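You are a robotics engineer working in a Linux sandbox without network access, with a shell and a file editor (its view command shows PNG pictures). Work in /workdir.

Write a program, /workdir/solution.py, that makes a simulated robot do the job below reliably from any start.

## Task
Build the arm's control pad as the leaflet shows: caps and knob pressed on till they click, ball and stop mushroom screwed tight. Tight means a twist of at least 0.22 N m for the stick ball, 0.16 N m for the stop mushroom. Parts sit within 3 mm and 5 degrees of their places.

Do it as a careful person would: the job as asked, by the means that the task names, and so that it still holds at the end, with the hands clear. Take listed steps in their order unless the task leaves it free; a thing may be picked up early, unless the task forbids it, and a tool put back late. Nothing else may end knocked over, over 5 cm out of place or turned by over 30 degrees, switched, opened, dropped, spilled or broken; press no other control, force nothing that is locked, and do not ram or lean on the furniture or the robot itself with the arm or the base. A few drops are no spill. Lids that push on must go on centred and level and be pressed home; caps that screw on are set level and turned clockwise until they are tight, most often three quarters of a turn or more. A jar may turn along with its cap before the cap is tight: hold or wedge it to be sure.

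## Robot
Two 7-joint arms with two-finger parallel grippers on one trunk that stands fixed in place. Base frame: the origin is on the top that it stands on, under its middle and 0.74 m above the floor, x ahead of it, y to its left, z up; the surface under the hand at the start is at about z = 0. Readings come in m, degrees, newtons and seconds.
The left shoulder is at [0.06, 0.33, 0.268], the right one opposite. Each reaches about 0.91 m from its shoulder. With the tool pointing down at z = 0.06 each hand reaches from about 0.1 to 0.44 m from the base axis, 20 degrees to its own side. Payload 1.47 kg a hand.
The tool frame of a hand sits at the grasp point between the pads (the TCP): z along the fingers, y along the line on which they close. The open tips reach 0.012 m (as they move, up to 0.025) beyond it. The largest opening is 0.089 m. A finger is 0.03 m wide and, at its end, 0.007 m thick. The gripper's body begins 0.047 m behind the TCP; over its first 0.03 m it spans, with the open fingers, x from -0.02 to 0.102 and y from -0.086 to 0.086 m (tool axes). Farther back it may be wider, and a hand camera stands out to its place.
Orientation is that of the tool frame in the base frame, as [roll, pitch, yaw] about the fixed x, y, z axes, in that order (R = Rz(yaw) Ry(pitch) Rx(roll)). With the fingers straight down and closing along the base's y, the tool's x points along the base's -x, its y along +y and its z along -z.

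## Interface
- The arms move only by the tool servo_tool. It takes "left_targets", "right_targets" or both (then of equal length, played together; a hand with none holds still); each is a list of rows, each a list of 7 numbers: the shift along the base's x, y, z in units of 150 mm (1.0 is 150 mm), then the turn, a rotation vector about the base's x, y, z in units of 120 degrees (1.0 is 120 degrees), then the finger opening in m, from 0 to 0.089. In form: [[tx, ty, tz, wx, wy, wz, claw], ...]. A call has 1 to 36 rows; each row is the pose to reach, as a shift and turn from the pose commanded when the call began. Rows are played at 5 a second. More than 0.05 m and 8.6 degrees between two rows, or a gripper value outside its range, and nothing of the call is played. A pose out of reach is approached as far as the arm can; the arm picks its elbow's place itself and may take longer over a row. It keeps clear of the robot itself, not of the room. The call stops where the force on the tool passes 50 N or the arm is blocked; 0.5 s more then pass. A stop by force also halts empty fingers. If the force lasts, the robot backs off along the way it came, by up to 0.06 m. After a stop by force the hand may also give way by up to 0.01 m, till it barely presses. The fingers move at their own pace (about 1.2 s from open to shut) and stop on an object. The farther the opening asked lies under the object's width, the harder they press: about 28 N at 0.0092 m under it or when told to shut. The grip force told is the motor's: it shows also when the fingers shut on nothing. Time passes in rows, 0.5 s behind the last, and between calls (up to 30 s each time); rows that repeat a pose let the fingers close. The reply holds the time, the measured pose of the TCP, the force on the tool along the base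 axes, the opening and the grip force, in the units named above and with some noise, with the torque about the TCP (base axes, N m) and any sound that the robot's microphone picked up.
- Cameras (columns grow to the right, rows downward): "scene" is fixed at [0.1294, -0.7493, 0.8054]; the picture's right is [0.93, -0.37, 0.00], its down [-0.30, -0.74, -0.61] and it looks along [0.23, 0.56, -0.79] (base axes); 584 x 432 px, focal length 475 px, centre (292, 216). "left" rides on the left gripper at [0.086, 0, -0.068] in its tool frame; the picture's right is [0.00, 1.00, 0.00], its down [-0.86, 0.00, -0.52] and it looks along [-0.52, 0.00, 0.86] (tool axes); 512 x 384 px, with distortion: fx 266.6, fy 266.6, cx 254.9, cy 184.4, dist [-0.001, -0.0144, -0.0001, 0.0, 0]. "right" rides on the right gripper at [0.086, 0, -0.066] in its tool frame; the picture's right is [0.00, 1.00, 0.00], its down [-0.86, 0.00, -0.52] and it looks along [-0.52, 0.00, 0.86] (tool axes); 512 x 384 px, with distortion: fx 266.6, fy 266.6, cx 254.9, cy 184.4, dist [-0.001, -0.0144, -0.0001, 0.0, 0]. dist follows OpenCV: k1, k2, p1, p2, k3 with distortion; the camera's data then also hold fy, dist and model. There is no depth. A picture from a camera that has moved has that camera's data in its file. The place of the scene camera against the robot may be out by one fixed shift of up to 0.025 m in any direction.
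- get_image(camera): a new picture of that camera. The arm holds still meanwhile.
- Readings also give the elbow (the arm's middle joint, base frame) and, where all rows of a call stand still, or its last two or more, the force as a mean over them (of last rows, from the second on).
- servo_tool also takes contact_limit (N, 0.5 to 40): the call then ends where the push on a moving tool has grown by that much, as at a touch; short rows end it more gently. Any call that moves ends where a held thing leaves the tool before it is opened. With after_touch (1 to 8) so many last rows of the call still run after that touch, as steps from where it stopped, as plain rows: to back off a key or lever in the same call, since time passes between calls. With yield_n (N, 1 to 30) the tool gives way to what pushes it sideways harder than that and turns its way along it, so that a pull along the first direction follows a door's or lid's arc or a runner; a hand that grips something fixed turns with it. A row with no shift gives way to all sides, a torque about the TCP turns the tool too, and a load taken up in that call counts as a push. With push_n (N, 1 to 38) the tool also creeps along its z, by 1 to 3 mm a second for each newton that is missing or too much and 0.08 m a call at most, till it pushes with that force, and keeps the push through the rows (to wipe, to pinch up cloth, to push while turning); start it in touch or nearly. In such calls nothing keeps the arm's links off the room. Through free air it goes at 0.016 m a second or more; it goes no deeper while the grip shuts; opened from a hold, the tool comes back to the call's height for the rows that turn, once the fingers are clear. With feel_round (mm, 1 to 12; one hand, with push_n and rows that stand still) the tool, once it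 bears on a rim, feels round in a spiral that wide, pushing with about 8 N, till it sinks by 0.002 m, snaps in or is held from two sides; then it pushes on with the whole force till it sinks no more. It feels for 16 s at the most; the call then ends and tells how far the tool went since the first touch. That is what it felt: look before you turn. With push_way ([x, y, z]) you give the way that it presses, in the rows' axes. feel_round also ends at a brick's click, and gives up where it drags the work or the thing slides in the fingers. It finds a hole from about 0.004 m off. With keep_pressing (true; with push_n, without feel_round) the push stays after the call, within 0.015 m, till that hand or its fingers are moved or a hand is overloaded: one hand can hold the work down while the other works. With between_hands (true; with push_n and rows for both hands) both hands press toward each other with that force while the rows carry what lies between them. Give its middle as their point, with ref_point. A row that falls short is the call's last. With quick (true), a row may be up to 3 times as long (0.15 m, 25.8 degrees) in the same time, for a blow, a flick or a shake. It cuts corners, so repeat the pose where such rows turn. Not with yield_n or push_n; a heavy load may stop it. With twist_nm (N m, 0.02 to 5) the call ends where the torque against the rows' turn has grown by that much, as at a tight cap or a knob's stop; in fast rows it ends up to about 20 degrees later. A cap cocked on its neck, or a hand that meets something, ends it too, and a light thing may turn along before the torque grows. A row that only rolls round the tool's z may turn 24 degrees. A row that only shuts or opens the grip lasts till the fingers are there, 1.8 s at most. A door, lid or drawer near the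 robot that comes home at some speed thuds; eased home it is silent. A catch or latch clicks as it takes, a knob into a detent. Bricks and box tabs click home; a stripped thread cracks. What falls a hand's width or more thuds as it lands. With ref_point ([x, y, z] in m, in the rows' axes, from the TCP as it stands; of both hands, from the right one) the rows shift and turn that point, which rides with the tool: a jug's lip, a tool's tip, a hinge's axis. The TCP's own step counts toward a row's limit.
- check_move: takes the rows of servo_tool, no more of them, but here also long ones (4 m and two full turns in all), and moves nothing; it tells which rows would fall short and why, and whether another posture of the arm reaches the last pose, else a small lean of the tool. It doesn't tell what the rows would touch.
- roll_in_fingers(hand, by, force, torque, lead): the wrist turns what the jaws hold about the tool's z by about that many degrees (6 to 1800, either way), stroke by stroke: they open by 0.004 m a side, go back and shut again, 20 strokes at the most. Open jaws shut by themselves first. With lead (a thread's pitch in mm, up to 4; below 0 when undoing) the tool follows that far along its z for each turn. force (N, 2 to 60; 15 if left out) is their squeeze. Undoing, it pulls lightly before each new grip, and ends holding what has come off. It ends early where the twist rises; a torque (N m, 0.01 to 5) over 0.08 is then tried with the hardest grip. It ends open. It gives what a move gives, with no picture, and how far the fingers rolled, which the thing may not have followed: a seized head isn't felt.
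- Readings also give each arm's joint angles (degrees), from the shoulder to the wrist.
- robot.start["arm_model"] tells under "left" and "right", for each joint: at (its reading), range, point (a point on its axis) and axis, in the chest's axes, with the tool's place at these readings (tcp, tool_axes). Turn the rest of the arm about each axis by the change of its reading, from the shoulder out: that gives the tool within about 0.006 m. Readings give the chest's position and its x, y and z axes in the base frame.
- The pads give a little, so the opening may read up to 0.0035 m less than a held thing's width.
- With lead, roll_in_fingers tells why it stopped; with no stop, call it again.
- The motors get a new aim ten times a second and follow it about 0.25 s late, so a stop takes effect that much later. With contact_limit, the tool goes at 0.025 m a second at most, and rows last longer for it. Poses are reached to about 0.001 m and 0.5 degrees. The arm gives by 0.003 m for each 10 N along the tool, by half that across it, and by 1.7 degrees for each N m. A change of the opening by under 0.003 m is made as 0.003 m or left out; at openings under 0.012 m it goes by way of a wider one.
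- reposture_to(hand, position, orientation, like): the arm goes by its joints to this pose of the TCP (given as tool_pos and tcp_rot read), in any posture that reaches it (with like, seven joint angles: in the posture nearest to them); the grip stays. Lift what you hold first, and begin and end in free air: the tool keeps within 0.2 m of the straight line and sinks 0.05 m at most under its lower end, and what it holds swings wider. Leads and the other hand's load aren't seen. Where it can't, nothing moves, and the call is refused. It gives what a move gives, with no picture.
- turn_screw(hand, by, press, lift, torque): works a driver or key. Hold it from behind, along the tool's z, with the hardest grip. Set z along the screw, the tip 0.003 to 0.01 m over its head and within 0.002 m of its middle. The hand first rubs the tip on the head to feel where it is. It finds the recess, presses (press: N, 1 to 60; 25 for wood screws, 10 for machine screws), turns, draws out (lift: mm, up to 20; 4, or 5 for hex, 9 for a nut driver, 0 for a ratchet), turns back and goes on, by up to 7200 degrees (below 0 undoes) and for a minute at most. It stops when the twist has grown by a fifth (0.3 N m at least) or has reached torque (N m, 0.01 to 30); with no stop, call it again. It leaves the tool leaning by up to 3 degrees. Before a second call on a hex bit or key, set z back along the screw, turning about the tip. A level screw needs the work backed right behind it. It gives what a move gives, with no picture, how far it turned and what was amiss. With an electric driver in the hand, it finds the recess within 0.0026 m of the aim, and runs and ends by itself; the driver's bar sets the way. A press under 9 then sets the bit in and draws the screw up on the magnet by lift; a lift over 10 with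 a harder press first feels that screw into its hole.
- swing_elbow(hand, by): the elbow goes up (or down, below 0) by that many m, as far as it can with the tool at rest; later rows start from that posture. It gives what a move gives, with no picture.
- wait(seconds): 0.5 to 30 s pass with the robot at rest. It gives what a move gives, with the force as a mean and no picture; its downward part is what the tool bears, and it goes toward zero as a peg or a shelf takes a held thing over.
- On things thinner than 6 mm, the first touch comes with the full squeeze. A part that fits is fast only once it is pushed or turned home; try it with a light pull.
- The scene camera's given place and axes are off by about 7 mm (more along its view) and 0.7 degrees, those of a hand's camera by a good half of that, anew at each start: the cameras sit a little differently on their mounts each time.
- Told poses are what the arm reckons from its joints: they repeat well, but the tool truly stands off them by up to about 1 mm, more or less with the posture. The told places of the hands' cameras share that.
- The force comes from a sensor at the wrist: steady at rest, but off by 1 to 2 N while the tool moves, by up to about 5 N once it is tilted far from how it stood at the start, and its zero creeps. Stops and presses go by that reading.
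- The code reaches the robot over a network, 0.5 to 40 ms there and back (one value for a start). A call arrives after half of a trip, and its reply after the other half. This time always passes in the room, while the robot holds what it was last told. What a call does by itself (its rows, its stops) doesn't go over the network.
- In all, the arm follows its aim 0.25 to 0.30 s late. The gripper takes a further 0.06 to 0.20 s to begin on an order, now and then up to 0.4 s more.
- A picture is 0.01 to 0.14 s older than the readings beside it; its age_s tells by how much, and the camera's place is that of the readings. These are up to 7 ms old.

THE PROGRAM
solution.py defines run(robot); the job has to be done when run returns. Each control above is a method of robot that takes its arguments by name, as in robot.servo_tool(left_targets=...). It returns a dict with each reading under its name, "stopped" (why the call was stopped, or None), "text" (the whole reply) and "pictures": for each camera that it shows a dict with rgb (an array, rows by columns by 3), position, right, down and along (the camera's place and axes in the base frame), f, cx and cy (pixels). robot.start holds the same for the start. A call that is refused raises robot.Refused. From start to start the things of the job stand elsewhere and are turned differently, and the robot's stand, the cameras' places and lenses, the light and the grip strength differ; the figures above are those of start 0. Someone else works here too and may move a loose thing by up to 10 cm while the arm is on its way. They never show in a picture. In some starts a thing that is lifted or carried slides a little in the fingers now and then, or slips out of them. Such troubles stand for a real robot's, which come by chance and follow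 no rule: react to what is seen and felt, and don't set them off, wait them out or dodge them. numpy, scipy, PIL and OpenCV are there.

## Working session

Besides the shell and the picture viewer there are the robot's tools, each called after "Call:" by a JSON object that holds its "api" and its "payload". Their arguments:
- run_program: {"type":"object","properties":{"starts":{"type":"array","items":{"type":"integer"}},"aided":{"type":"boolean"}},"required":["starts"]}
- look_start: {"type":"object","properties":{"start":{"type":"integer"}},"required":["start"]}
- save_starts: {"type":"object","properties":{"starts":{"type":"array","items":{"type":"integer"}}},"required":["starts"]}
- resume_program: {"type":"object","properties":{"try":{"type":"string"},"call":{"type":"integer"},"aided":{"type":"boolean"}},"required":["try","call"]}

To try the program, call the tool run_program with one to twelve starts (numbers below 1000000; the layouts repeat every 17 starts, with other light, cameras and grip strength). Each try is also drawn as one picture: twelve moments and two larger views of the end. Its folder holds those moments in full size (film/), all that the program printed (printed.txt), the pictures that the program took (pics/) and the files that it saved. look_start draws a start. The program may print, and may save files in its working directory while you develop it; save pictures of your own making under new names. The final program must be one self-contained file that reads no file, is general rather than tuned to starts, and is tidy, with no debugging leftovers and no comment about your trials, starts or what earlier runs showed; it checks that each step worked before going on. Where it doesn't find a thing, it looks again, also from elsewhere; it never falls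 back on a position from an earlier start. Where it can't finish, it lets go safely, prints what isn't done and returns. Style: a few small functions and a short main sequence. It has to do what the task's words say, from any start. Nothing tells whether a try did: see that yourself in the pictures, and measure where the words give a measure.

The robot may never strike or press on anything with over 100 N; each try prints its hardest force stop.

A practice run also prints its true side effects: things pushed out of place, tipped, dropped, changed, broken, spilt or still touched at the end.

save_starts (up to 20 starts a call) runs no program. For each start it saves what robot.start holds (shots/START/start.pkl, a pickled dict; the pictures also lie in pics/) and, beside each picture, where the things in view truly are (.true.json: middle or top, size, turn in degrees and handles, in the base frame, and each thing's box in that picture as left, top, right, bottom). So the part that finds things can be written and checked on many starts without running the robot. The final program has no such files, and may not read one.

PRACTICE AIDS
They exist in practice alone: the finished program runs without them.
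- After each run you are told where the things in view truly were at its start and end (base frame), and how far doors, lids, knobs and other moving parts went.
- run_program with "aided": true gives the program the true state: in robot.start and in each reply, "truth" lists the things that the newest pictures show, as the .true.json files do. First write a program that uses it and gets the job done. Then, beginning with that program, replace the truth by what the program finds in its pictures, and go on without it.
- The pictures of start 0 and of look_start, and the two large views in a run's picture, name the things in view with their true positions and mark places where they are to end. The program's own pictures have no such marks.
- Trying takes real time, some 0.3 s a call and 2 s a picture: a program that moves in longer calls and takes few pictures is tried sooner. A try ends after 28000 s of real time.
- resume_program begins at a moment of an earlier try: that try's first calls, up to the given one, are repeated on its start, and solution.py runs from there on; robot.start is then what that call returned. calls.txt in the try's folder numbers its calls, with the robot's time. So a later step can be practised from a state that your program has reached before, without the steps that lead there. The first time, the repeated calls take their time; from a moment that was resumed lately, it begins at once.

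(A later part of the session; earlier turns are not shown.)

```bash
cd /workdir; cat src/d_arm.py src/e_room.py; cat src/devopt.py 2>/dev/null || cat devopt.py
```

```text
# ---------------------------------------------------------------- moving an arm

class Pose(namedtuple("Pose", "radius azimuth height roll lean")):
    """A tool pose as seen from the arm's base. At roll 0 the camera looks outward. At lean 0 the fingers
    point down; above 0 they point the way that the camera looks."""

    def cartesian(self, base, back=0.0):
        """The tool's point and axes, drawn back along the fingers by so much."""
        axes = Rotation.from_euler("ZY", [self.azimuth + self.roll, 180 - self.lean], degrees=True).as_matrix()
        return np.r_[base + self.radius * unit(self.azimuth), self.height] - back * axes[:, 2], axes


def tip_reach(gap):
    """How far the fingertips stand out beyond the TCP at this opening."""
    return np.interp(gap, [0, 15, 30, 40, 48, 56, 70, 89], [24.5, 25.4, 25.2, 24.5, 23.5, 22.2, 18.9, 12.3])


class Arm:
    """One arm. It keeps the pose last commanded (aim, aim_axes) and the last readings."""

    def __init__(self, robot, side):
        self.robot, self.side, self.base = robot, side, BASES[side]
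        self.wrist_sense = np.sign(robot.start["arm_model"][side]["axis"][6][2])
        self.opening, self.held, self.clicked = WIDE, None, False
        self.note(robot.start)
        self.sync()
        first = View(robot.start["pictures"][side])
        self.mount = np.r_[(first.origin - self.at) @ first.axes, 0, 0, 0]

    def note(self, reply):
        def reading(name):
            return np.array(reply[f"{self.side}_{name}"], float)

        self.at = reading("tool_pos") * 1000
        self.axes = Rotation.from_euler("xyz", reading("tcp_rot"), degrees=True).as_matrix()
        self.force, self.torque = reading("wrist_force"), reading("ft_torque")
        self.gap, self.squeeze = reading("finger_gap") * 1000, reading("finger_force")
        self.wrist = reading("joint angles")[6]
        self.stopped = reply["stopped"]
        self.clicked |= "snap" in reply["text"] or "click" in reply["text"]

    def sync(self):
        """Counts further moves from where the tool reads."""
        self.aim, self.aim_axes = self.at, self.axes

    def pose_at(self, point, roll, lean=0.0):
        outward = point[:2] - self.base
        return Pose(np.linalg.norm(outward), bearing(outward), point[2], roll, lean)

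    def pose(self):
        roll = bearing(self.aim_axes[:, 1]) - 90 - bearing(self.aim[:2] - self.base)
        by_wrist = 180 + self.wrist_sense * self.wrist
        lean = bearing(-self.aim_axes[2, ::-2])
        return self.pose_at(self.aim, by_wrist + (roll - by_wrist + 180) % 360 - 180, lean)

    def rows(self, path):
        rows, last = [], np.zeros(3)
        for point, axes in path:
            turn = Rotation.from_matrix(axes @ self.aim_axes.T).as_rotvec(degrees=True)
            if np.linalg.norm(turn - last) > 180:
                turn *= 1 - 360 / max(np.linalg.norm(turn), 1)
            rows.append([*(point - self.aim) / 150, *turn / 120, self.opening / 1000])
            last = turn
        return {f"{self.side}_targets": rows}

    def reaches(self, path):
        some = path[::-1][::-(-len(path) // 36)][::-1]
        return "every row is in reach" in self.robot.check_move(**self.rows(some))["text"]

    def play(self, path, **options):
        """Plays (point, axes) rows. Tells whether the tool got to the last of them."""
        path = path if options else path + path[-1:]
        for first in range(0, len(path), 36):
            rows = path[first:first + 36]
            self.note(self.robot.servo_tool(**self.rows(rows), **options))
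            self.aim, self.aim_axes = np.array(rows[-1][0], float), rows[-1][1]
            if self.held and self.gap < self.held.gap - 5:
                self.sync()
                raise Trouble(f"the {self.held.kind.name} is no longer in the fingers")
            turned = Rotation.from_matrix(self.axes @ self.aim_axes.T).magnitude() > 0.05
            if self.stopped or turned or "push_n" in options or np.linalg.norm(self.at - self.aim) > 12:
                self.sync()
                return False
        return True

    def line(self, point, axes=None, step=45.0):
        turn = Rotation.from_matrix((self.aim_axes if axes is None else axes) @ self.aim_axes.T).as_rotvec()
        count = int(max(np.linalg.norm(point - self.aim) / step, np.degrees(np.linalg.norm(turn)) / 8)) + 1
        return [(self.aim + (point - self.aim) * share, Rotation.from_rotvec(turn * share).as_matrix() @ self.aim_axes)
                for share in np.arange(1, count + 1) / count]

    def move(self, point, axes=None, step=45.0, **options):
        return self.play(self.line(point, axes, step), **options)

    def shift(self, way, step=45.0, **options):
        return self.move(self.aim + way, step=step, **options)

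    def hold(self, rows=1, **options):
        return self.play([(self.aim, self.aim_axes)] * rows, **options)

    def grip(self, opening):
        self.opening = float(np.clip(opening, 0, WIDE))
        self.hold()

    def sweep(self, *poses):
        """Rows round the arm's base from the present pose through the given ones."""
        path, last = [], np.array(self.pose())
        for pose in map(np.array, poses):
            radius, azimuth, height, roll, lean = change = pose - last
            shift = np.linalg.norm([radius, height, np.radians(azimuth) * max(last[0], pose[0])])
            count = int(max(shift / 45, np.hypot(max(abs(azimuth + roll), abs(roll)), lean) / 8)) + 1
            path += [Pose(*(last + change * k / count)).cartesian(self.base) for k in range(1, count + 1)]
            last = pose
        return path

    def look(self):
        self.sync()
        picture = self.robot.get_image(camera=self.side)["pictures"][self.side]
        return View(picture, self.at, self.axes, self.gap).mounted(self.mount)


# ---------------------------------------------------------------- keeping clear

def finger_points(opening):
    """Corners of both fingers, in the tool's axes."""
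    corners = ((0, 0), (0, 7), (18, 11), (32, 11), (45, 17), (58, 28), (70, 42), (70, 0))
    return np.array([(x, side * (opening / 2 + out), tip_reach(opening) - back)
                     for x in (-15, 0, 15) for side in (-1, 1) for back, out in corners])


@lru_cache(None)
def hand_points(opening):
    """Points on the outside of the fingers, the gripper and its camera, in the tool's axes."""
    camera = [(x, y, z) for x in (60, 80, 102) for y in (-24, 0, 24) for z in (-47, -90)]
    body = [(*unit(angle) * radii, z) for angle in range(0, 360, 20)
            for z, radii in ((-47, (20, 50)), (-77, (38, 80)), (-120, (70, 60)), (-200, (70, 50)))]
    return np.vstack([finger_points(opening), camera, body])


def swept(path, opening):
    return np.vstack([point + hand_points(opening) @ axes.T for point, axes in path])


def distance(points, pillars):
    """The least distance of the points from upright cylinders."""
    x, y, radius, height = np.transpose(pillars)
    return np.maximum(np.hypot(points[:, :1] - x, points[:, 1:2] - y) - radius, points[:, 2:] - height).min()


class Bench:
    """What is known of the table: where the console and the leaflet stand and where the loose parts lie."""

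    def __init__(self, frame):
        self.frame, self.parts, self.unseen, self.blocked = frame, [], [], []
        self.leaflet = Frame(*frame.to_base([0, 180, 0])[:2], frame.yaw)

    def spots(self, room):
        """Points on the table round the console, nearest first, that have this much room."""
        points = self.frame.to_base(grid((480, 330), 30.0).reshape(-1, 3))
        free = [point for point in points if min(self.clearance(point), distance(point[None], ROBOT_PILLARS)) >= room]
        return sorted(free, key=lambda point: np.linalg.norm(point[:2] - self.frame[:2]))

    def doubt(self, place):
        """Marks the table round a place as the next to be looked at."""
        near = [spot for spot in self.spots(15) if np.linalg.norm(spot[:2] - place) < 130]
        self.unseen = sorted(near, key=lambda spot: np.linalg.norm(spot[:2] - place)) + self.unseen

    def forget(self, part):
        self.parts = [other for other in self.parts if np.linalg.norm(other.place - part.place) > 12]

    def pillars(self, but=None):
        """Upright things as x, y, radius and height."""
        posts = [(*self.frame.to_base([*place, 0])[:2], *POST_ROOM.get(name, (17, 66))) for name, place in POSTS.items()]
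        loose = [(*part.place, part.kind.radius, part.kind.height) for part in self.parts
                 if but is None or np.linalg.norm(part.place - but) > 12]
        return posts + loose

    def clearance(self, points, but=None):
        """How far the points stay from all that stands on the table, and from the walls."""
        points = np.reshape(points, (-1, 3))
        u, v, z = self.frame.from_base(points).T
        console = np.max([abs(u) - HALF[0], abs(v) - HALF[1], z - TOP], axis=0)
        along, behind, _ = self.leaflet.from_base(points).T
        leaflet = np.max([abs(along) - 235, 0.59 * z - 0.81 * (behind + 4), z - 270], axis=0)
        return min(console.min(), leaflet.min(), distance(points, self.pillars(but)), 410 - v.max())

    def room(self, path, opening, but=None):
        return self.clearance(swept(path, opening), but)


def route(arm, bench, goal, *further):
    """Rows to the goal that keep clear of the room and of the robot itself, or None.
    The further poses have to be in reach from there."""
    start = arm.pose()
    for height, tucked in product((TRAVEL, 230, 320), (False, True)):
        first, last = (pose._replace(height=max(pose.height, height)) for pose in (start, goal))
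        between = [pose._replace(radius=195, roll=180, lean=0) for pose in (first, last) if tucked]
        path = arm.sweep(first, *between, last, goal)
        least = min(12, bench.room(path[:1], arm.opening) - 1, bench.room(path[-1:], arm.opening) - 1)
        if bench.room(path, arm.opening) >= least and arm.reaches(arm.sweep(first, *between, last, goal, *further)):
            return path
    return None


def travel(arm, bench, goal, *further):
    """Goes to the goal if there is a way, and tells whether there is."""
    path = route(arm, bench, goal, *further)
    if path and not arm.play(path):
        raise Trouble(f"the {arm.side} arm was stopped on its way ({arm.stopped})")
    return bool(path)


def park(arm, bench):
    """Takes the hand high up, out of the other arm's way."""
    goal = Pose(330, -40 * np.sign(arm.base[1]), 800, 180, -90)
    if arm.at[2] < 700 and not (travel(arm, bench, goal._replace(radius=380, height=400, lean=0)) and arm.play(arm.sweep(goal))):
        raise Trouble(f"the {arm.side} arm cannot make way")
def canon(arm, p):
    w = np.array([p.radius - 76, p.height + 247 - 268]); d = np.linalg.norm(w); L1, L2 = 297.7, 351.2
    a = np.degrees(np.arccos((L1*L1 + d*d - L2*L2) / (2*L1*d))); b = np.degrees(np.arccos((L1*L1 + L2*L2 - d*d) / (2*L1*L2)))
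    j2 = 90 - bearing(w) - a - 10.16; j4 = 180 - b + 10.16 + 12.75
    s = 1 if arm.side == "right" else -1
    return [s * p.azimuth, j2, 0, j4, 0, 180 - j2 - j4, arm.wrist_sense * (p.roll - 180)]
def _run(robot):
    arm, helper, bench = find_console(robot, [Arm(robot, side) for side in BASES])
    def rep(tag, a):
        r = STATE["last"]; e = np.array(r[a.side + "_elbow"]) * 1000; out = unit(a.pose().azimuth)
        print(tag, round(r["time_s"], 1), np.array(a.pose()).round(), np.array(r[a.side + "_joint angles"]).round(), "elbow side", round((e[:2] - a.base) @ [-out[1], out[0]]), r["stopped"])
    arm.hold(); rep("start", arm)
    P = [Pose(400, -40, 200, 180, 0), Pose(400, 40, 200, 180, 0), Pose(220, -50, 200, 180, 0), Pose(220, -50, 200, 40, 0), Pose(220, -50, 200, 320, 0), Pose(220, 40, 200, 180, 0),
         Pose(220, -130, 200, 180, 0), Pose(600, -10, 200, 60, 0), Pose(300, -40, 140, 300, 0)]
    for p in P:
        arm.play(arm.sweep(p)); rep("servo", arm)
    for p in P[:6]:
        arm.play(arm.sweep(p)); rep("servo", arm)
        arm.note(robot.swing_elbow(hand=arm.side, by=0.3)); arm.sync(); rep("  swung", arm)
    for p in P + [Pose(400, -40, 600, 180, 0), Pose(180, -60, 140, 180, 0), Pose(150, -60, 140, 180, 0), Pose(680, -10, 140, 180, 0), Pose(200, -10, 140, 180, 0), Pose(200, -160, 140, 180, 0), Pose(450, -135, 140, 180, 0), Pose(450, -60, 140, 180, 0)]:
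        pt, ax = p.cartesian(arm.base)
        try:
            r = robot.reposture_to(hand=arm.side, position=(pt / 1000).tolist(), orientation=Rotation.from_matrix(ax).as_euler("xyz", degrees=True).tolist(), like=canon(arm, p))
            arm.note(r); arm.sync(); rep("repost", arm)
            if p == P[0]: print(np.round(canon(arm, p)), [x for x in r["text"].split("\n") if not x.startswith(("left_", "right_", "time_s", "chest"))])
        except robot.Refused as e: print("refused", p, e)
```

```bash
cd /workdir; cat src/f_parts.py src/g_find.py
```

```text
# ---------------------------------------------------------------- seeing parts

Part = namedtuple("Part", "kind place score")
AROUND = unit(np.arange(0, 360, 2.0)).T
WAYS = AROUND[::3]
WARM = [KNOB.colour, COLLAR.colour, CAPS["DROP"].colour]
PALE_TOPS = {SLEEVE: ((3.5, 6.3, 7, 9), (-1, 1, 1, 0)), CAPS["HOME"]: ((12.5, 15.5), (1, 0))}


def tint(rgb):
    """Red against green, green against blue, and some brightness. Its differences don't depend on the light."""
    return np.log(np.asarray(rgb, np.float32) + 12) @ np.float32([[1, 0, 0.12], [-1, 1, 0.12], [0, -1, 0.12]])


def cover(view, *bodies):
    """A mask of the pixels taken up by convex bodies, each given by points."""
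    mask = np.zeros(view.rgb.shape[:2], np.float32)
    for points in bodies:
        pixels = view.project(points[(points - view.origin) @ view.axes[:, 2] > 15])
        if len(pixels):
            cv2.fillConvexPoly(mask, cv2.convexHull(np.round(pixels).astype(np.int32)), 1)
    return cv2.dilate(mask, np.ones((5, 5)))


def own_fingers(view):
    points = finger_points(view.gap)
    return cover(view, *(view.tool + points[points[:, 1] * side > 0] @ view.tool_axes.T for side in (-1, 1)))


def circle(radius, height):
    return np.c_[radius * AROUND, np.full(len(AROUND), height)]


def outline(view, kind, foot, axes):
    """Points of a part, in its own axes, that lie on its outline, and the ways out of the part there, in pixels."""
    def extremes(points):
        pixels = view.project(foot + points @ axes.T)
        best = (pixels @ WAYS.T).argmax(0)
        return points[best], pixels[best]

    points, normals = [extremes(np.vstack([circle(*corner) for corner in kind.profile]))[0]], [WAYS]
    if kind.bore:
        ends = [extremes(circle(*corner)) for corner in kind.bore]
        for (rim, pixels), (_, other) in (ends, ends[::-1]):
            shown = (pixels @ WAYS.T <= (other * WAYS).sum(1)).all(1)
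            points.append(rim[shown])
            normals.append(-WAYS[shown])
    return np.vstack(points), np.vstack(normals)


def edges(view, pixels, normals, reach):
    """Steps along each normal, and how sharply the colour changes at each of them."""
    steps = np.arange(-reach - 2, reach + 2.1, 0.5)
    strip = view.sample(pixels[:, None] + steps[:, None] * normals[:, None])
    return steps[4:-4], np.linalg.norm(gaussian_filter1d(strip, 1.5, axis=1, order=1), axis=-1)[:, 4:-4]


def fit_part(view, kind, foot, axes, hidden, slack, spread):
    """Fits a part's outline to the picture, starting up to slack pixels off. Spread tells how freely it may
    shift along its own axes and tip about its y. Gives its foot, its axes and the share of the outline found."""
    def posed(x):
        return foot + axes @ x[:3], axes @ Rotation.from_euler("y", x[3], degrees=True).as_matrix()

    def drawn_at(x):
        moved, turned = posed(x)
        return view.project(moved + points @ turned.T)

    def errors(x):
        off = ((drawn_at(x) - pixels) * normals).sum(1) + x[4] - offsets
        return np.r_[off * weights, x / [*spread, 0.25] * 0.4]

    x, fit = np.zeros(5), None
    for reach in (slack, 2, 2):
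        points, normals = outline(view, kind, *posed(x))
        pixels = drawn_at(x)
        shown = view.inside(pixels, 3) & (view.sample(pixels[None], hidden)[0] < 0.5)
        if shown.mean() < 0.25:
            return foot, axes, 0.0
        points, normals, pixels = points[shown], normals[shown], pixels[shown]
        steps, sharp = edges(view, pixels, normals, reach)
        rows = np.arange(len(pixels))
        if fit is None:
            shifts = grid((reach, reach), 0.5)[..., :2].reshape(-1, 2)
            shifts = shifts[np.linalg.norm(shifts, axis=1) <= reach]
            shift = shifts[np.sqrt(sharp)[rows, np.round(2 * (shifts @ normals.T + reach)).astype(int)].sum(1).argmax()]
            offsets, weights = normals @ shift, np.ones(len(pixels))
        else:
            best = sharp[:, 1:-1].argmax(1) + 1
            before, peak, after = (sharp[rows, best + k] for k in (-1, 0, 1))
            offsets = steps[best] + np.clip((before - after) / np.minimum(4 * (before - 2 * peak + after), -1e-6), -0.5, 0.5)
            weights = np.minimum(peak / (np.median(peak) + 1e-6), 1)
        fit = least_squares(errors, x, loss="soft_l1", f_scale=0.25, xtol=1e-3)
        x = fit.x
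    return *posed(x), np.mean((np.abs(fit.fun[:-5]) < 0.6 * weights) & (peak > 2))


def hidden_table(view, bench):
    """A mask of what hides the table: the fingers, the robot's feet, the console with its posts, and the leaflet."""
    console = [bench.frame.to_base(grid(HALF, 5.0).reshape(-1, 3) + [0, 0, z]) for z in (0, TOP)]
    leaflet = bench.leaflet.to_base([(u, 0.73 * z, z) for u in range(-210, 211, 20) for z in range(0, 271, 15)])
    pillars = [np.vstack([circle(radius, z) for z in np.linspace(TOP, height, 5)]) + [x, y, 0]
               for x, y, radius, height in bench.pillars() + ROBOT_PILLARS if height > TOP]
    beyond = 1 - cover(view, bench.frame.to_base(grid((560, 360), 20.0).reshape(-1, 3)))
    return np.max([beyond, own_fingers(view), cover(view, np.vstack(console), leaflet, *pillars)], axis=0)


def sort_colours(view, table):
    """For each pixel the nearest of the parts' colours, judged against the table round it."""
    plain = np.where(table[..., None], view.rgb, np.median(view.rgb[table], axis=0)).astype(np.uint8)
    light = cv2.resize(cv2.medianBlur(plain[::4, ::4].copy(), 31), plain.shape[1::-1])
    seen = tint(cv2.GaussianBlur(view.rgb, (0, 0), 0.7) * WOOD / (light + 1.0))
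    shades = tint([np.multiply(colour, shade) + glare for colour in COLOURS for shade, glare in looks(colour)])
    return ((shades ** 2).sum(1) - 2 * seen @ shades.T).argmin(-1) // 4


def looks(colour):
    """How much of a colour, and how much white with it, may be seen in shade and in glare."""
    if colour == WOOD:
        return (0.62, 0), (0.8, 0), (1, 0), (1.2, 0)
    return ((0.8, 0), (0.9, 0), (1, 0), (1.2, 0)) if min(colour) > 100 else ((0.55, 0), (1, 0), (1.15, -10), (1, 40))


def on_plane(view, pixel, height):
    """The point on the table under where a pixel's ray crosses this height."""
    bent = np.reshape((pixel - view.centre) / view.focal, (1, 1, 2))
    ray = view.axes @ [*cv2.undistortPoints(bent, np.eye(3), np.array(view.dist, float)).ravel(), 1]
    return (view.origin + ray * (height - view.origin[2]) / min(ray[2], -1e-3)) * [1, 1, 0]


def coloured_patches(view, kind, mask):
    """Where parts of this kind would stand to make the patches of a mask."""
    for contour in cv2.findContours(np.uint8(mask), cv2.RETR_EXTERNAL, cv2.CHAIN_APPROX_SIMPLE)[0]:
        patch = cv2.moments(cv2.convexHull(contour))
        if patch["m00"] > 60:
            foot = on_plane(view, np.array([patch["m10"], patch["m01"]]) / patch["m00"], kind.height / 2)
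            rim = view.project(foot + outline(view, kind, foot, np.eye(3))[0][:len(WAYS)])
            if 0.5 < patch["m00"] / (cv2.contourArea(np.float32(rim)) + 1) < 1.7:
                yield foot


def pale_tops(view):
    """Where the white cap and the sleeve may stand, each with a score. Their sides look like the table, so only their tops tell."""
    points = grid((320, 320), 1.0) + [*view.origin[:2], 20.5]
    pixels, found = view.project(points), {}
    pale = view.sample(pixels) @ np.float32([-0.3, 0.3, 1])
    for kind, (radii, shades) in PALE_TOPS.items():
        pattern = np.float32(np.interp(np.linalg.norm(grid([radii[-1] + 2] * 2, 1.0), axis=-1), radii, shades))
        score, strength = (cv2.matchTemplate(np.pad(pale, len(pattern) // 2), pattern, method)
                           for method in (cv2.TM_CCOEFF_NORMED, cv2.TM_CCOEFF))
        peaks = (score == cv2.dilate(score, np.ones((17, 17)))) & (score > 0.55) & (strength > 8 * pattern.std() * pattern.size)
        found[kind] = list(zip(points[peaks] * [1, 1, 0], score[peaks]))
    return found


def see_kind(view, kind, colours, tops, hidden):
    """The parts of one kind in a view, each with a score."""
    mask = np.isin(colours, [COLOURS.index(colour) for colour in (WARM if kind.colour in WARM else [kind.colour])])
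    spots = tops[kind] if kind in tops else ((foot, 0) for foot in coloured_patches(view, kind, mask > hidden))
    for foot, score in spots:
        scale = view.focal[0] / np.linalg.norm(foot - view.origin)
        if scale < 0.55 or not in_sight(view, kind, foot, hidden):
            continue
        foot, _, share = fit_part(view, kind, foot, np.eye(3), hidden, round(scale) + 1 if score else round(3 * scale) + 1, (20, 20, 0.5, 0.01))
        points, normals = outline(view, kind, foot, np.eye(3))
        inner, outer = (view.sample((view.project(foot + points) + off * scale * normals)[None], np.float32(mask)) for off in (-2, 4))
        top = view.sample(view.project(foot + circle(0.75 * kind.radius, kind.height - 2))[None], np.float32(colours == COLOURS.index(kind.colour)))
        middle = np.mean(kind.profile, axis=0)[1]
        place = on_plane(view, view.project(foot + middle * UP), middle)[:2]
        if kind is SLEEVE:
            yield Part(kind, place, score)
        elif top.mean() > (0.8 if score else 0.15):
            yield Part(kind, place, np.sqrt(share * (score or np.mean(inner * (1 - outer)))))


def in_sight(view, kind, foot, hidden):
    pixels = view.project(foot + circle(kind.radius, kind.height))
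    return view.inside(pixels, 3).all() and view.sample(pixels[None], hidden).mean() < 0.1


def see_parts(view, bench):
    """The parts that stand on the table in this view. The bench remembers them, and where the view has looked."""
    hidden = hidden_table(view, bench)
    if hidden.mean() > 0.97:
        return []
    colours, tops = sort_colours(view, hidden < 0.5), pale_tops(view)
    seen = distinct(part for kind in KINDS for part in see_kind(view, kind, colours, tops, hidden)
                    if part.score > 0.5 and distance(np.array([[*part.place, -50]]), ROBOT_PILLARS) > 8)
    bench.parts = distinct([part._replace(score=part.score * 200 / np.linalg.norm([*part.place, 0] - view.origin)) for part in seen]
                           + [part._replace(score=0.9 * part.score) for part in bench.parts])
    bench.unseen = [spot for spot in bench.unseen
                    if np.linalg.norm(spot - view.origin) > 380 or not in_sight(view, MUSHROOM, spot, hidden)]
    return seen


def distinct(parts):
    """The best of the parts that would overlap."""
    kept = []
    for part in sorted(parts, key=lambda part: -part.score * (0.6 if part.kind is SLEEVE else 1)):
        if all(np.linalg.norm(part.place - other.place) > 0.9 * (part.kind.radius + other.kind.radius) for other in kept):
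            kept.append(part)
    return kept


# ---------------------------------------------------------------- finding the console

def viewing(arm, target, height, roll):
    """The pose at this height and roll in which the camera has the target before the fingers."""
    heading = bearing(target[:2] - arm.base) + roll
    point = np.r_[target[:2] + unit(heading) * (86 - 0.4 * (height + 68 - target[2])), height]
    return arm.pose_at(point, roll)


def find_console(robot, arms):
    """The arm nearer to the console, the other arm, and the bench with the console's rough place."""
    for roll in (180, 110, 250):
        for guess in guess_consoles(View(robot.get_image(camera="scene")["pictures"]["scene"])):
            bench = Bench(guess)
            arm, helper = sorted(arms, key=lambda arm: np.linalg.norm(arm.base - guess[:2]))
            with suppress(Trouble):
                park(helper, bench)
                if travel(arm, bench, viewing(arm, guess.to_base([0, 0, TOP]), 260, roll)):
                    bench.frame = locate_console(arm.look(), guess, least=3)
                    if bench.frame:
                        return arm, helper, bench
    raise Trouble("the console is not in sight")


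def find_leaflet(views, frame, step=2.0):
    """The middle of the leaflet's foot: a straight edge behind the console at which the wood ends."""
    kernel = -np.sign(grid((212, 10), step)[..., 1])
    masks, found = [1 - own_fingers(view) for view in views], []
    for yaw in frame.yaw + np.arange(-12, 12.1, 1.0):
        points = Frame(*frame.to_base([0, 205, 0])[:2], yaw).to_base(grid((330, 70), step))
        total, count = np.zeros((2, *points.shape[:2]))
        for view, mask in zip(views, masks):
            pixels = view.project(points)
            seen = view.inside(pixels) * view.sample(pixels, mask)
            total, count = total + seen * warmth(view.sample(pixels)), count + seen
        warm = (total + 0.01 * total.sum() / count.sum()) / (count + 0.01)
        warm = np.clip(warm, *np.percentile(warm, [20, 75]))
        score, shift = summit(cv2.matchTemplate(np.float32(warm), np.float32(kernel), cv2.TM_CCORR))
        found.append((score, Frame(*Frame(*points.mean((0, 1))[:2], yaw).to_base([*shift * step, 0])[:2], yaw)))
    return max(found)[1]


def calibrate(arm, bench):
    """Looks at the console from all round to learn how the hand's camera really sits."""
    views = []
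    for roll, heights in zip((45, 135, 225, 315), cycle([(220, 130), (130, 220)])):
        for height in heights:
            if travel(arm, bench, viewing(arm, bench.frame.to_base([0, -15, TOP]), height, roll)):
                views.append(arm.look())
    bench.frame, arm.mount = fit_mount(views, bench.frame, arm.mount)
    bench.leaflet = find_leaflet([view.mounted(arm.mount) for view in views], bench.frame)
    bench.unseen = bench.spots(15)
    for view in views:
        see_parts(view, bench)


def search(arms, bench, kind):
    """A part of this kind that was seen, looking where no picture has shown the table yet if there is none."""
    for arm, other in (arms, arms[::-1]) * 2:
        tried = []
        while not (parts := [part for part in bench.parts if part.kind is kind]):
            spots = [spot for spot in bench.unseen if np.linalg.norm(spot[:2] - arm.base) < 700
                     and all(np.linalg.norm(spot - done) > 80 for done in tried)]
            if not spots:
                break
            tried.append(spots[0])
            park(other, bench)
            arm.opening = WIDE
            goals = (viewing(arm, spots[0], 220, roll) for roll in (180, 100, 260))
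            if any(travel(arm, bench, goal._replace(radius=np.clip(goal.radius, 195, 620))) for goal in goals):
                see_parts(arm.look(), bench)
        if parts:
            return parts[0]
        if arm is arms[1]:
            bench.unseen = bench.spots(15)
    raise Hopeless(f"no {kind.name} is in sight")
```

```bash
cd /workdir; cat src/h_pick.py src/i_place.py src/z_main.py; cat dev.py
```

```text
# ---------------------------------------------------------------- taking a part

Grip = namedtuple("Grip", "roll lean shift spare")
Held = namedtuple("Held", "kind grip foot gap")


def grip_pose(arm, kind, place, grip, rise=0.0):
    """The pose in which the fingers have a standing part between them, or so much higher along the fingers."""
    heading = unit(bearing(place - arm.base) + grip.roll)
    cos, sin = unit(grip.lean)
    back = tip_reach(kind.width) + rise / cos
    point = np.r_[place - heading * (back * sin + grip.shift), max(kind.tips, 2 + 15 * abs(sin)) + back * cos]
    return arm.pose_at(point, grip.roll + (bearing(place - arm.base) - bearing(point[:2] - arm.base) + 180) % 360 - 180, grip.lean)


def hover_pose(arm, kind, place, grip):
    return grip_pose(arm, kind, place, grip, TRAVEL - grip_pose(arm, kind, place, grip).height)


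def grip_room(arm, bench, kind, place, grip):
    path = [grip_pose(arm, kind, place, grip, rise).cartesian(arm.base) for rise in (0, 15, 40)]
    points = np.vstack([swept(path, kind.width + spare) for spare in (0, grip.spare)])
    return min(bench.clearance(points, place), distance(points, ROBOT_PILLARS))


def grips(arm, bench, part):
    """Ways to take a part, the best first. Close to the arm's base or to something tall the fingers have to lean."""
    def in_reach(grip):
        wrist, _ = grip_pose(arm, part.kind, part.place, grip).cartesian(arm.base, back=240)
        return 175 < np.linalg.norm(wrist[:2] - arm.base) < 700 and not any(
            np.linalg.norm(place - part.place) < 10 and np.allclose(failed[:3], grip[:3], atol=4) for place, failed in bench.blocked)

    for lean, shift in ((0, 0), (10, 0), (0, 7), (15, 0), (10, 7), (20, 0), (15, 7), (25, 0), (20, 7), (25, 7)):
        if (15 + shift) * unit(lean)[1] > part.kind.height - 6.2:
            continue
        options = {Grip(roll, lean * way, shift * way, spare) for roll in range(30, 331, 10) for way in (1, -1) for spare in (22, 16, 10)}
        rooms = {grip: grip_room(arm, bench, part.kind, part.place, grip) for grip in options if in_reach(grip)}
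        merits = {grip: min(room, 20) + 0.6 * grip.spare - 0.03 * abs(grip.roll - 180) for grip, room in rooms.items() if room > 1.5}
        given = []
        for grip in sorted(merits, key=merits.get, reverse=True):
            if len(given) < 3 and all(abs(grip.roll - roll) > 45 for roll in given):
                given.append(grip.roll)
                yield grip


def hover(arm, bench, part):
    """Goes over a part with open fingers. Gives the grip that it is ready for, or None if the arm has none."""
    for grip in grips(arm, bench, part):
        arm.opening = part.kind.width + grip.spare
        if travel(arm, bench, hover_pose(arm, part.kind, part.place, grip), grip_pose(arm, part.kind, part.place, grip)):
            return grip
    return None


def seen_again(arm, bench, part, grip):
    """The part as the camera shows it now, provided that the grip still suits it."""
    view = arm.look()
    bench.forget(part)
    there = [seen for seen in see_parts(view, bench) if np.linalg.norm(seen.place - part.place) < 10]
    if not there:
        foot, _, share = fit_part(view, part.kind, np.r_[part.place, 0], np.eye(3), own_fingers(view), 6, (5, 5, 0.01, 0.01))
        there = [part._replace(place=foot[:2])] * bool(share > 0.6)
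        bench.parts += there
    if not there or there[0].kind is not part.kind:
        bench.doubt(part.place)
        raise Trouble(f"the {part.kind.name} is not where it was seen")
    if grip_room(arm, bench, part.kind, there[0].place, grip) < 1:
        raise Trouble(f"something is in the way beside the {part.kind.name}")
    return there[0]


def take(arm, bench, part, grip):
    """Grips the part from the hovering pose, notes how it sits in the fingers, and lifts it."""
    kind = part.kind
    for rise, care in ((36, {}), (0, {"step": 4, "contact_limit": 5})):
        part = seen_again(arm, bench, part, grip)
        if not arm.move(*grip_pose(arm, kind, part.place, grip, rise).cartesian(arm.base), **care):
            bench.blocked.append((part.place, grip))
            raise Trouble(f"the fingers did not get down beside the {kind.name}")
    arm.grip(kind.width - 15)
    bench.forget(part)
    if abs(arm.gap - kind.width) > 3.5:
        arm.grip(kind.width + grip.spare)
        bench.doubt(part.place)
        raise Trouble(f"the fingers did not shut on the {kind.name}")
    arm.held = Held(kind, grip, (np.r_[part.place, 0] - arm.at) @ arm.axes * [1, 0, 1], arm.gap)
    lift(arm)


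def lift(arm):
    """Draws the hand back along its fingers, up to the height at which it travels."""
    if arm.aim[2] < TRAVEL - 5 and not arm.shift(arm.aim_axes[:, 2] * (TRAVEL - arm.aim[2]) / arm.aim_axes[2, 2]):
        raise Trouble(f"the {arm.side} hand was stopped on its way up ({arm.stopped})")


def let_go(arm, spare):
    kind, arm.held = arm.held.kind, None
    arm.grip(kind.width + spare)


def set_down(arm, bench, near):
    """Stands the held part on a free spot in easy reach of the arm whose base is given."""
    kind, grip = arm.held[:2]
    spots = [spot[:2] for spot in bench.spots(75) if all(220 < np.linalg.norm(spot[:2] - base) < 620 for base in (near, arm.base))
             and bench.frame.from_base(spot)[1] > -240]
    for spot in sorted(spots, key=lambda spot: np.linalg.norm(spot - arm.at[:2]) + np.linalg.norm(spot - bench.frame[:2]))[:40:3]:
        pose = grip_pose(arm, kind, spot, grip)
        if grip_room(arm, bench, kind, spot, grip) > 15 and travel(arm, bench, hover_pose(arm, kind, spot, grip), pose):
            arm.move(*grip_pose(arm, kind, spot, grip, 15).cartesian(arm.base))
            arm.shift(-20 * UP, step=1.0, contact_limit=2.5)
            bench.parts.append(Part(kind, foot_of(arm)[:2], 0.5))
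            let_go(arm, 16)
            return lift(arm)
    raise Trouble(f"there is no free spot for the {kind.name}")


def take_any(arms, bench, parts):
    """Takes the first of the parts for which one of the arms has a grip. Gives that arm."""
    for part, (arm, other) in product(parts, (arms, arms[::-1])):
        park(other, bench)
        if grip := hover(arm, bench, part):
            take(arm, bench, part, grip)
            return arm
    bench.forget(parts[0])
    bench.doubt(parts[0].place)
    raise Trouble(f"the {parts[0].kind.name} is out of reach")


def fetch(arms, bench, kind):
    """Takes a part of this kind with the first arm's fingers straight down. If need be, the part
    is first brought to a better spot, or its neighbours are."""
    for _ in range(4):
        part = search(arms, bench, kind)
        crowd = [other for other in bench.parts if 12 < np.linalg.norm(other.place - part.place) < 80]
        arm = take_any(arms, bench, [part, *crowd])
        if arm is arms[0] and arm.held.kind is kind and arm.held.grip.lean == arm.held.grip.shift == 0:
            return
        set_down(arm, bench, arms[0].base)
    raise Trouble(f"the {kind.name} cannot be taken from straight above")


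# ---------------------------------------------------------------- fitting a part

def post_point(bench, post, height):
    return bench.frame.to_base([*POSTS[post], height])


def foot_of(arm):
    return arm.at + arm.axes @ arm.held.foot


def go_over(arm, bench, post):
    """Carries the part over its post, with the camera toward the labels, and finds the console anew."""
    for _ in range(3):
        point = post_point(bench, post, TRAVEL)
        heading = bench.frame.yaw + (0 if POSTS[post][0] >= 0 else 180)
        rolls = [(heading + turn - bearing(point[:2] - arm.base)) % 360 for turn in (0, 180)]
        goals = [arm.pose_at(point, roll) for roll in rolls if 20 < roll < 340]
        if not any(travel(arm, bench, goal, goal._replace(height=62)) for goal in goals):
            break
        view = arm.look()
        bench.frame = locate_console(view, bench.frame) or bench.frame
        if np.linalg.norm(post_point(bench, post, TRAVEL) - point) < 10:
            return view
    raise Trouble(f"the hand does not get over the {post} post")


def check_hold(arm, view):
    kind, _, foot, gap = arm.held
    due = view.tool + view.tool_axes @ foot
    foot, _, share = fit_part(view, kind, due, np.eye(3), own_fingers(view), 8, (5, 5, 0.01, 0.01))
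    least, most = (0.2, 3.0) if kind is SLEEVE else (0.55, 1.6)
    if abs(arm.gap - gap) > 1.5 or share < least or np.linalg.norm(foot - due) > most:
        raise Trouble(f"the {kind.name} has moved in the fingers")
    if kind is not SLEEVE:
        arm.held = arm.held._replace(foot=(foot - view.tool) @ view.tool_axes)


def ease_down(arm, height, rest):
    """Lowers the part's underside to this height with a few newtons, giving way to what pushes it sideways."""
    for _ in range(14):
        if foot_of(arm)[2] < height:
            return True
        push = arm.force - rest
        arm.shift([*0.2 * push[:2], np.clip((push[2] - 5) / 2.4, -1.5, 0.5)])
    return False


def slip_on(arm, bench, post):
    """Lowers the part onto its post till it rests there."""
    kind = arm.held.kind
    for rise in (9, 4, 1.2):
        arm.shift(post_point(bench, post, kind.rim + rise) - foot_of(arm))
    rest = arm.force
    if ease_down(arm, kind.rim - 3, rest):
        if (left := foot_of(arm)[2] - kind.seat) > 4:
            arm.shift((2 - left) * UP, step=1.0, contact_limit=4)
        if ease_down(arm, kind.seat + 1, rest):
            return
    raise Trouble(f"the {kind.name} does not go onto the {post} post")


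def clicks(arm, force):
    arm.hold(8, push_n=force)
    arm.shift(force / 2.4 * UP)
    arm.sync()
    return arm.clicked


def press(arm, kind):
    """Pushes the part home till it clicks: in the grip, and if that is too little, with the shut fingertips."""
    clicks(arm, 12)
    let_go(arm, 10)
    if not arm.clicked:
        arm.move(np.r_[arm.aim[:2], kind.seat + kind.height + tip_reach(0) + 4])
        arm.grip(0)
        arm.shift(-10 * UP, step=1.0, contact_limit=3)
    return arm.clicked or any(clicks(arm, force) for force in (20, 25, 30))


def screw(arm):
    """Turns the part down its thread and tightens it. Tells whether it then bears the twist asked for."""
    kind, (pitch, tight) = arm.held.kind, THREADS[arm.held.kind]
    arm.held = None
    for _ in range(4):
        arm.note(arm.robot.roll_in_fingers(hand=arm.side, by=1800, force=15, torque=0.12, lead=pitch))
        arm.sync()
        arm.opening = kind.width + 12
        if "twist" in (arm.stopped or "") and twist(arm, kind, 1.45 * tight) > 1.1 * tight:
            return True
    return False


def twist(arm, kind, enough):
    """Turns on in small steps with the hardest grip. Gives the twist that the wrist felt at least twice."""
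    arm.play(arm.sweep(arm.pose()._replace(roll=200, lean=0)))
    rest, felt = arm.torque[2], [0, 0]
    arm.grip(kind.width - 15)
    while len(felt) < 20 and sorted(felt)[-2] < enough:
        arm.move(arm.aim, turn_z(-4) @ arm.aim_axes, twist_nm=5)
        felt.append(arm.torque[2] - rest)
    arm.grip(kind.width + 12)
    return sorted(felt)[-2]


def check_seat(arm, bench, kind, post):
    view = arm.look()
    bench.frame = locate_console(view, bench.frame) or bench.frame
    due = post_point(bench, post, kind.home)
    foot, _, share = fit_part(view, kind, due, np.eye(3), own_fingers(view), 6, (5, 5, 0.01, 0.01))
    return share > (0.2 if kind is SLEEVE else 0.4) and np.linalg.norm(foot - due) < 2.5


def mount_part(arm, bench, post):
    kind = arm.held.kind
    check_hold(arm, go_over(arm, bench, post))
    arm.clicked = False
    slip_on(arm, bench, post)
    if kind in THREADS:
        screw(arm)
    elif kind is KNOB or kind in CAPS.values():
        press(arm, kind)
    else:
        let_go(arm, 10)
    lift(arm)
    check_seat(arm, bench, kind, post)


# ---------------------------------------------------------------- the job

def recover(arm, bench, near):
    """Lifts the hand clear and stands what it still holds on the table."""
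    arm.sync()
    if arm.held and arm.gap < arm.held.gap - 5:
        arm.held = None
        bench.doubt(arm.at[:2])
    lift(arm)
    if arm.held:
        set_down(arm, bench, near)


def do_step(arms, bench, kind, post):
    for _ in range(10):
        try:
            for arm in arms:
                recover(arm, bench, arms[0].base)
            fetch(arms, bench, kind)
            return mount_part(arms[0], bench, post)
        except Trouble as trouble:
            print(f"{kind.name} for {post}: {trouble}")
    raise Trouble(f"the {kind.name} is not on the {post} post")


def run(robot):
    *arms, bench = find_console(robot, [Arm(robot, side) for side in BASES])
    calibrate(arms[0], bench)
    for kind, post in STEPS:
        do_step(arms, bench, kind, post)
    print("The control pad is built.")


# ======== dev wrapper
import pickle as _pk, traceback as _tb, time as _time
np.set_printoptions(suppress=True, precision=2, linewidth=170)
_run, _look, _note, LOG, STATE, TRACE = run, Arm.look, Arm.note, [], {}, []
TIMES = {}
def _stack(skip=2):
    return "/".join([f.name for f in _tb.extract_stack()[:-skip] if f.name not in ("run", "<module>", "g", "play", "move", "<genexpr>", "do_step", "_lk", "_fp", "_ds", "main", "_run_code", "_run_module_as_main", "mount_part", "slip_on", "hold", "shift", "travel", "route", "reaches")][-3:])
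def T(*a): TRACE.append(" ".join(str(x) for x in a))
def print(*a):
    import builtins; builtins.print(STATE.get("n"), *a); T("PRINT", *a)
class _Spy:
    def __init__(s, robot): s.r = robot; s.n = 0
    def __getattr__(s, k):
        f = getattr(s.r, k)
        if k in ("start", "Refused"): return f
        def g(**kw):
            t0 = _time.time(); r = f(**kw); TIMES[k] = TIMES.get(k, 0) + np.array([1, _time.time() - t0]); s.n += 1; STATE["last"] = r; STATE["n"] = s.n
            if r.get("time_s", 0) > 1750: raise RuntimeError("dev time guard")
            if k == "check_move":
                if "every row is in reach" not in r["text"]: T(s.n, "?", _stack(1), r["text"].split("(", 1)[-1][:50])
            elif k != "get_image":
                side = kw.get("hand") or ("left" if "left_targets" in kw else "right"); a = STATE.get(side); b = STATE.get("bench")
                R = Rotation.from_euler("xyz", r[side + "_tcp_rot"], degrees=True).as_matrix(); p = np.array(r[side + "_tool_pos"]) * 1000
                if a and a.held: p = p + R @ a.held.foot
                if b and b.frame: p = b.frame.from_base(p)
                heard = [x for x in r["text"].split("\n") if "heard" in x or "leant" in x or "left the" in x]
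                T(s.n, f"{r['time_s']:.0f}", side[0], _stack(1), "F" if a and a.held else "T", p.round(1), "f", (np.array(r[side + "_wrist_force"]) @ R * [1, 1, -1]).round(1), "tz", round(r[side + "_ft_torque"][2], 2),
                  "g", round(r[side + "_finger_gap"] * 1000, 1), "tilt", round(np.degrees(np.arccos(min(1, -R[2, 2]))), 1), *[f"{x[:7]}={y}" for x, y in kw.items() if "targets" not in x], (r["stopped"] or "").replace(side + " hand", "").replace("the force on the tool changed", "touch").replace("stopped in ", "")[:70], *heard,
                  " | ".join(x for x in r["text"].split("\n") if not x.startswith(("left_", "right_", "time_s", "chest", "truth", "heard", "stopped")))[:300])
                if any(w in r["text"] for w in ("leant", "thud", "crack", "left the tool")): print(">", heard[:1], "at", p.round())
            return r
        return g
def _lk(self):
    v = _look(self); r = STATE["last"]
    p = dict(r["pictures"][self.side]); p["rgb"] = cv2.imencode(".png", p["rgb"])[1]
    LOG.append(dict(picture=p, tool=v.tool, tool_axes=v.tool_axes, gap=v.gap, truth=r.get("truth"), side=self.side, call=STATE["n"], tag=_stack(),
                    extra=dict(frame=tuple(STATE["bench"].frame or ()), step=STATE.get("step"), leaflet=tuple(STATE["bench"].leaflet), held=self.held and (self.held.kind.name, self.held.foot))))
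    T(STATE["n"], "LOOK", len(LOG) - 1, LOG[-1]["tag"])
    return v
Arm.look = _lk
_binit, _ainit, _fit, _step = Bench.__init__, Arm.__init__, fit_part, do_step
def _bi(self, *a):
    _binit(self, *a)
    if "find_console" in _stack(1): STATE["bench"] = self
def _ai(self, *a): _ainit(self, *a); STATE[self.side] = self
def _fp(view, kind, foot, *a):
    out = _fit(view, kind, foot, *a)
    if "see_kind" not in _stack(1): T("   FIT", _stack(1), kind.name, "shift(tool)", ((out[0] - foot) @ view.tool_axes).round(2), "in tool", ((out[0] - view.tool) @ view.tool_axes).round(2), "tilt", round(np.degrees(np.arccos(min(1, out[1][2, 2]))), 1), "share", round(out[2], 2))
    return out
def _ds(arms, bench, kind, post):
    STATE["step"] = (kind.name, post); T("==== STEP", kind.name, post, np.array(bench.frame)); return _step(arms, bench, kind, post)
Bench.__init__, Arm.__init__, fit_part, do_step = _bi, _ai, _fp, _ds
def run(robot):
    t0 = _time.time()
    try: _run(_Spy(robot))
    except Exception: print(_tb.format_exc()[-300:])
    _pk.dump(dict(views=LOG, frame=tuple(STATE["bench"].frame or ()), mounts={s: STATE[s].mount for s in BASES if s in STATE}), open("log.pkl", "wb"))
    open("trace.txt", "w").write("\n".join(TRACE) + "\n")
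    print({k: v.round().tolist() for k, v in TIMES.items()}, "cpu", round(_time.process_time()), "pictures", len(LOG), "real", round(_time.time() - t0), "sim", round(STATE["last"].get("time_s", 0)))
def _watch(name):
    f = globals()[name]
    def g(*a):
        r = f(*a)
        T("   RESULT", name, r)
        if not r: print("!!", name, "failed", STATE.get("step"))
        return r
    globals()[name] = g
for _n in ("press", "screw", "check_seat"): _watch(_n)
```

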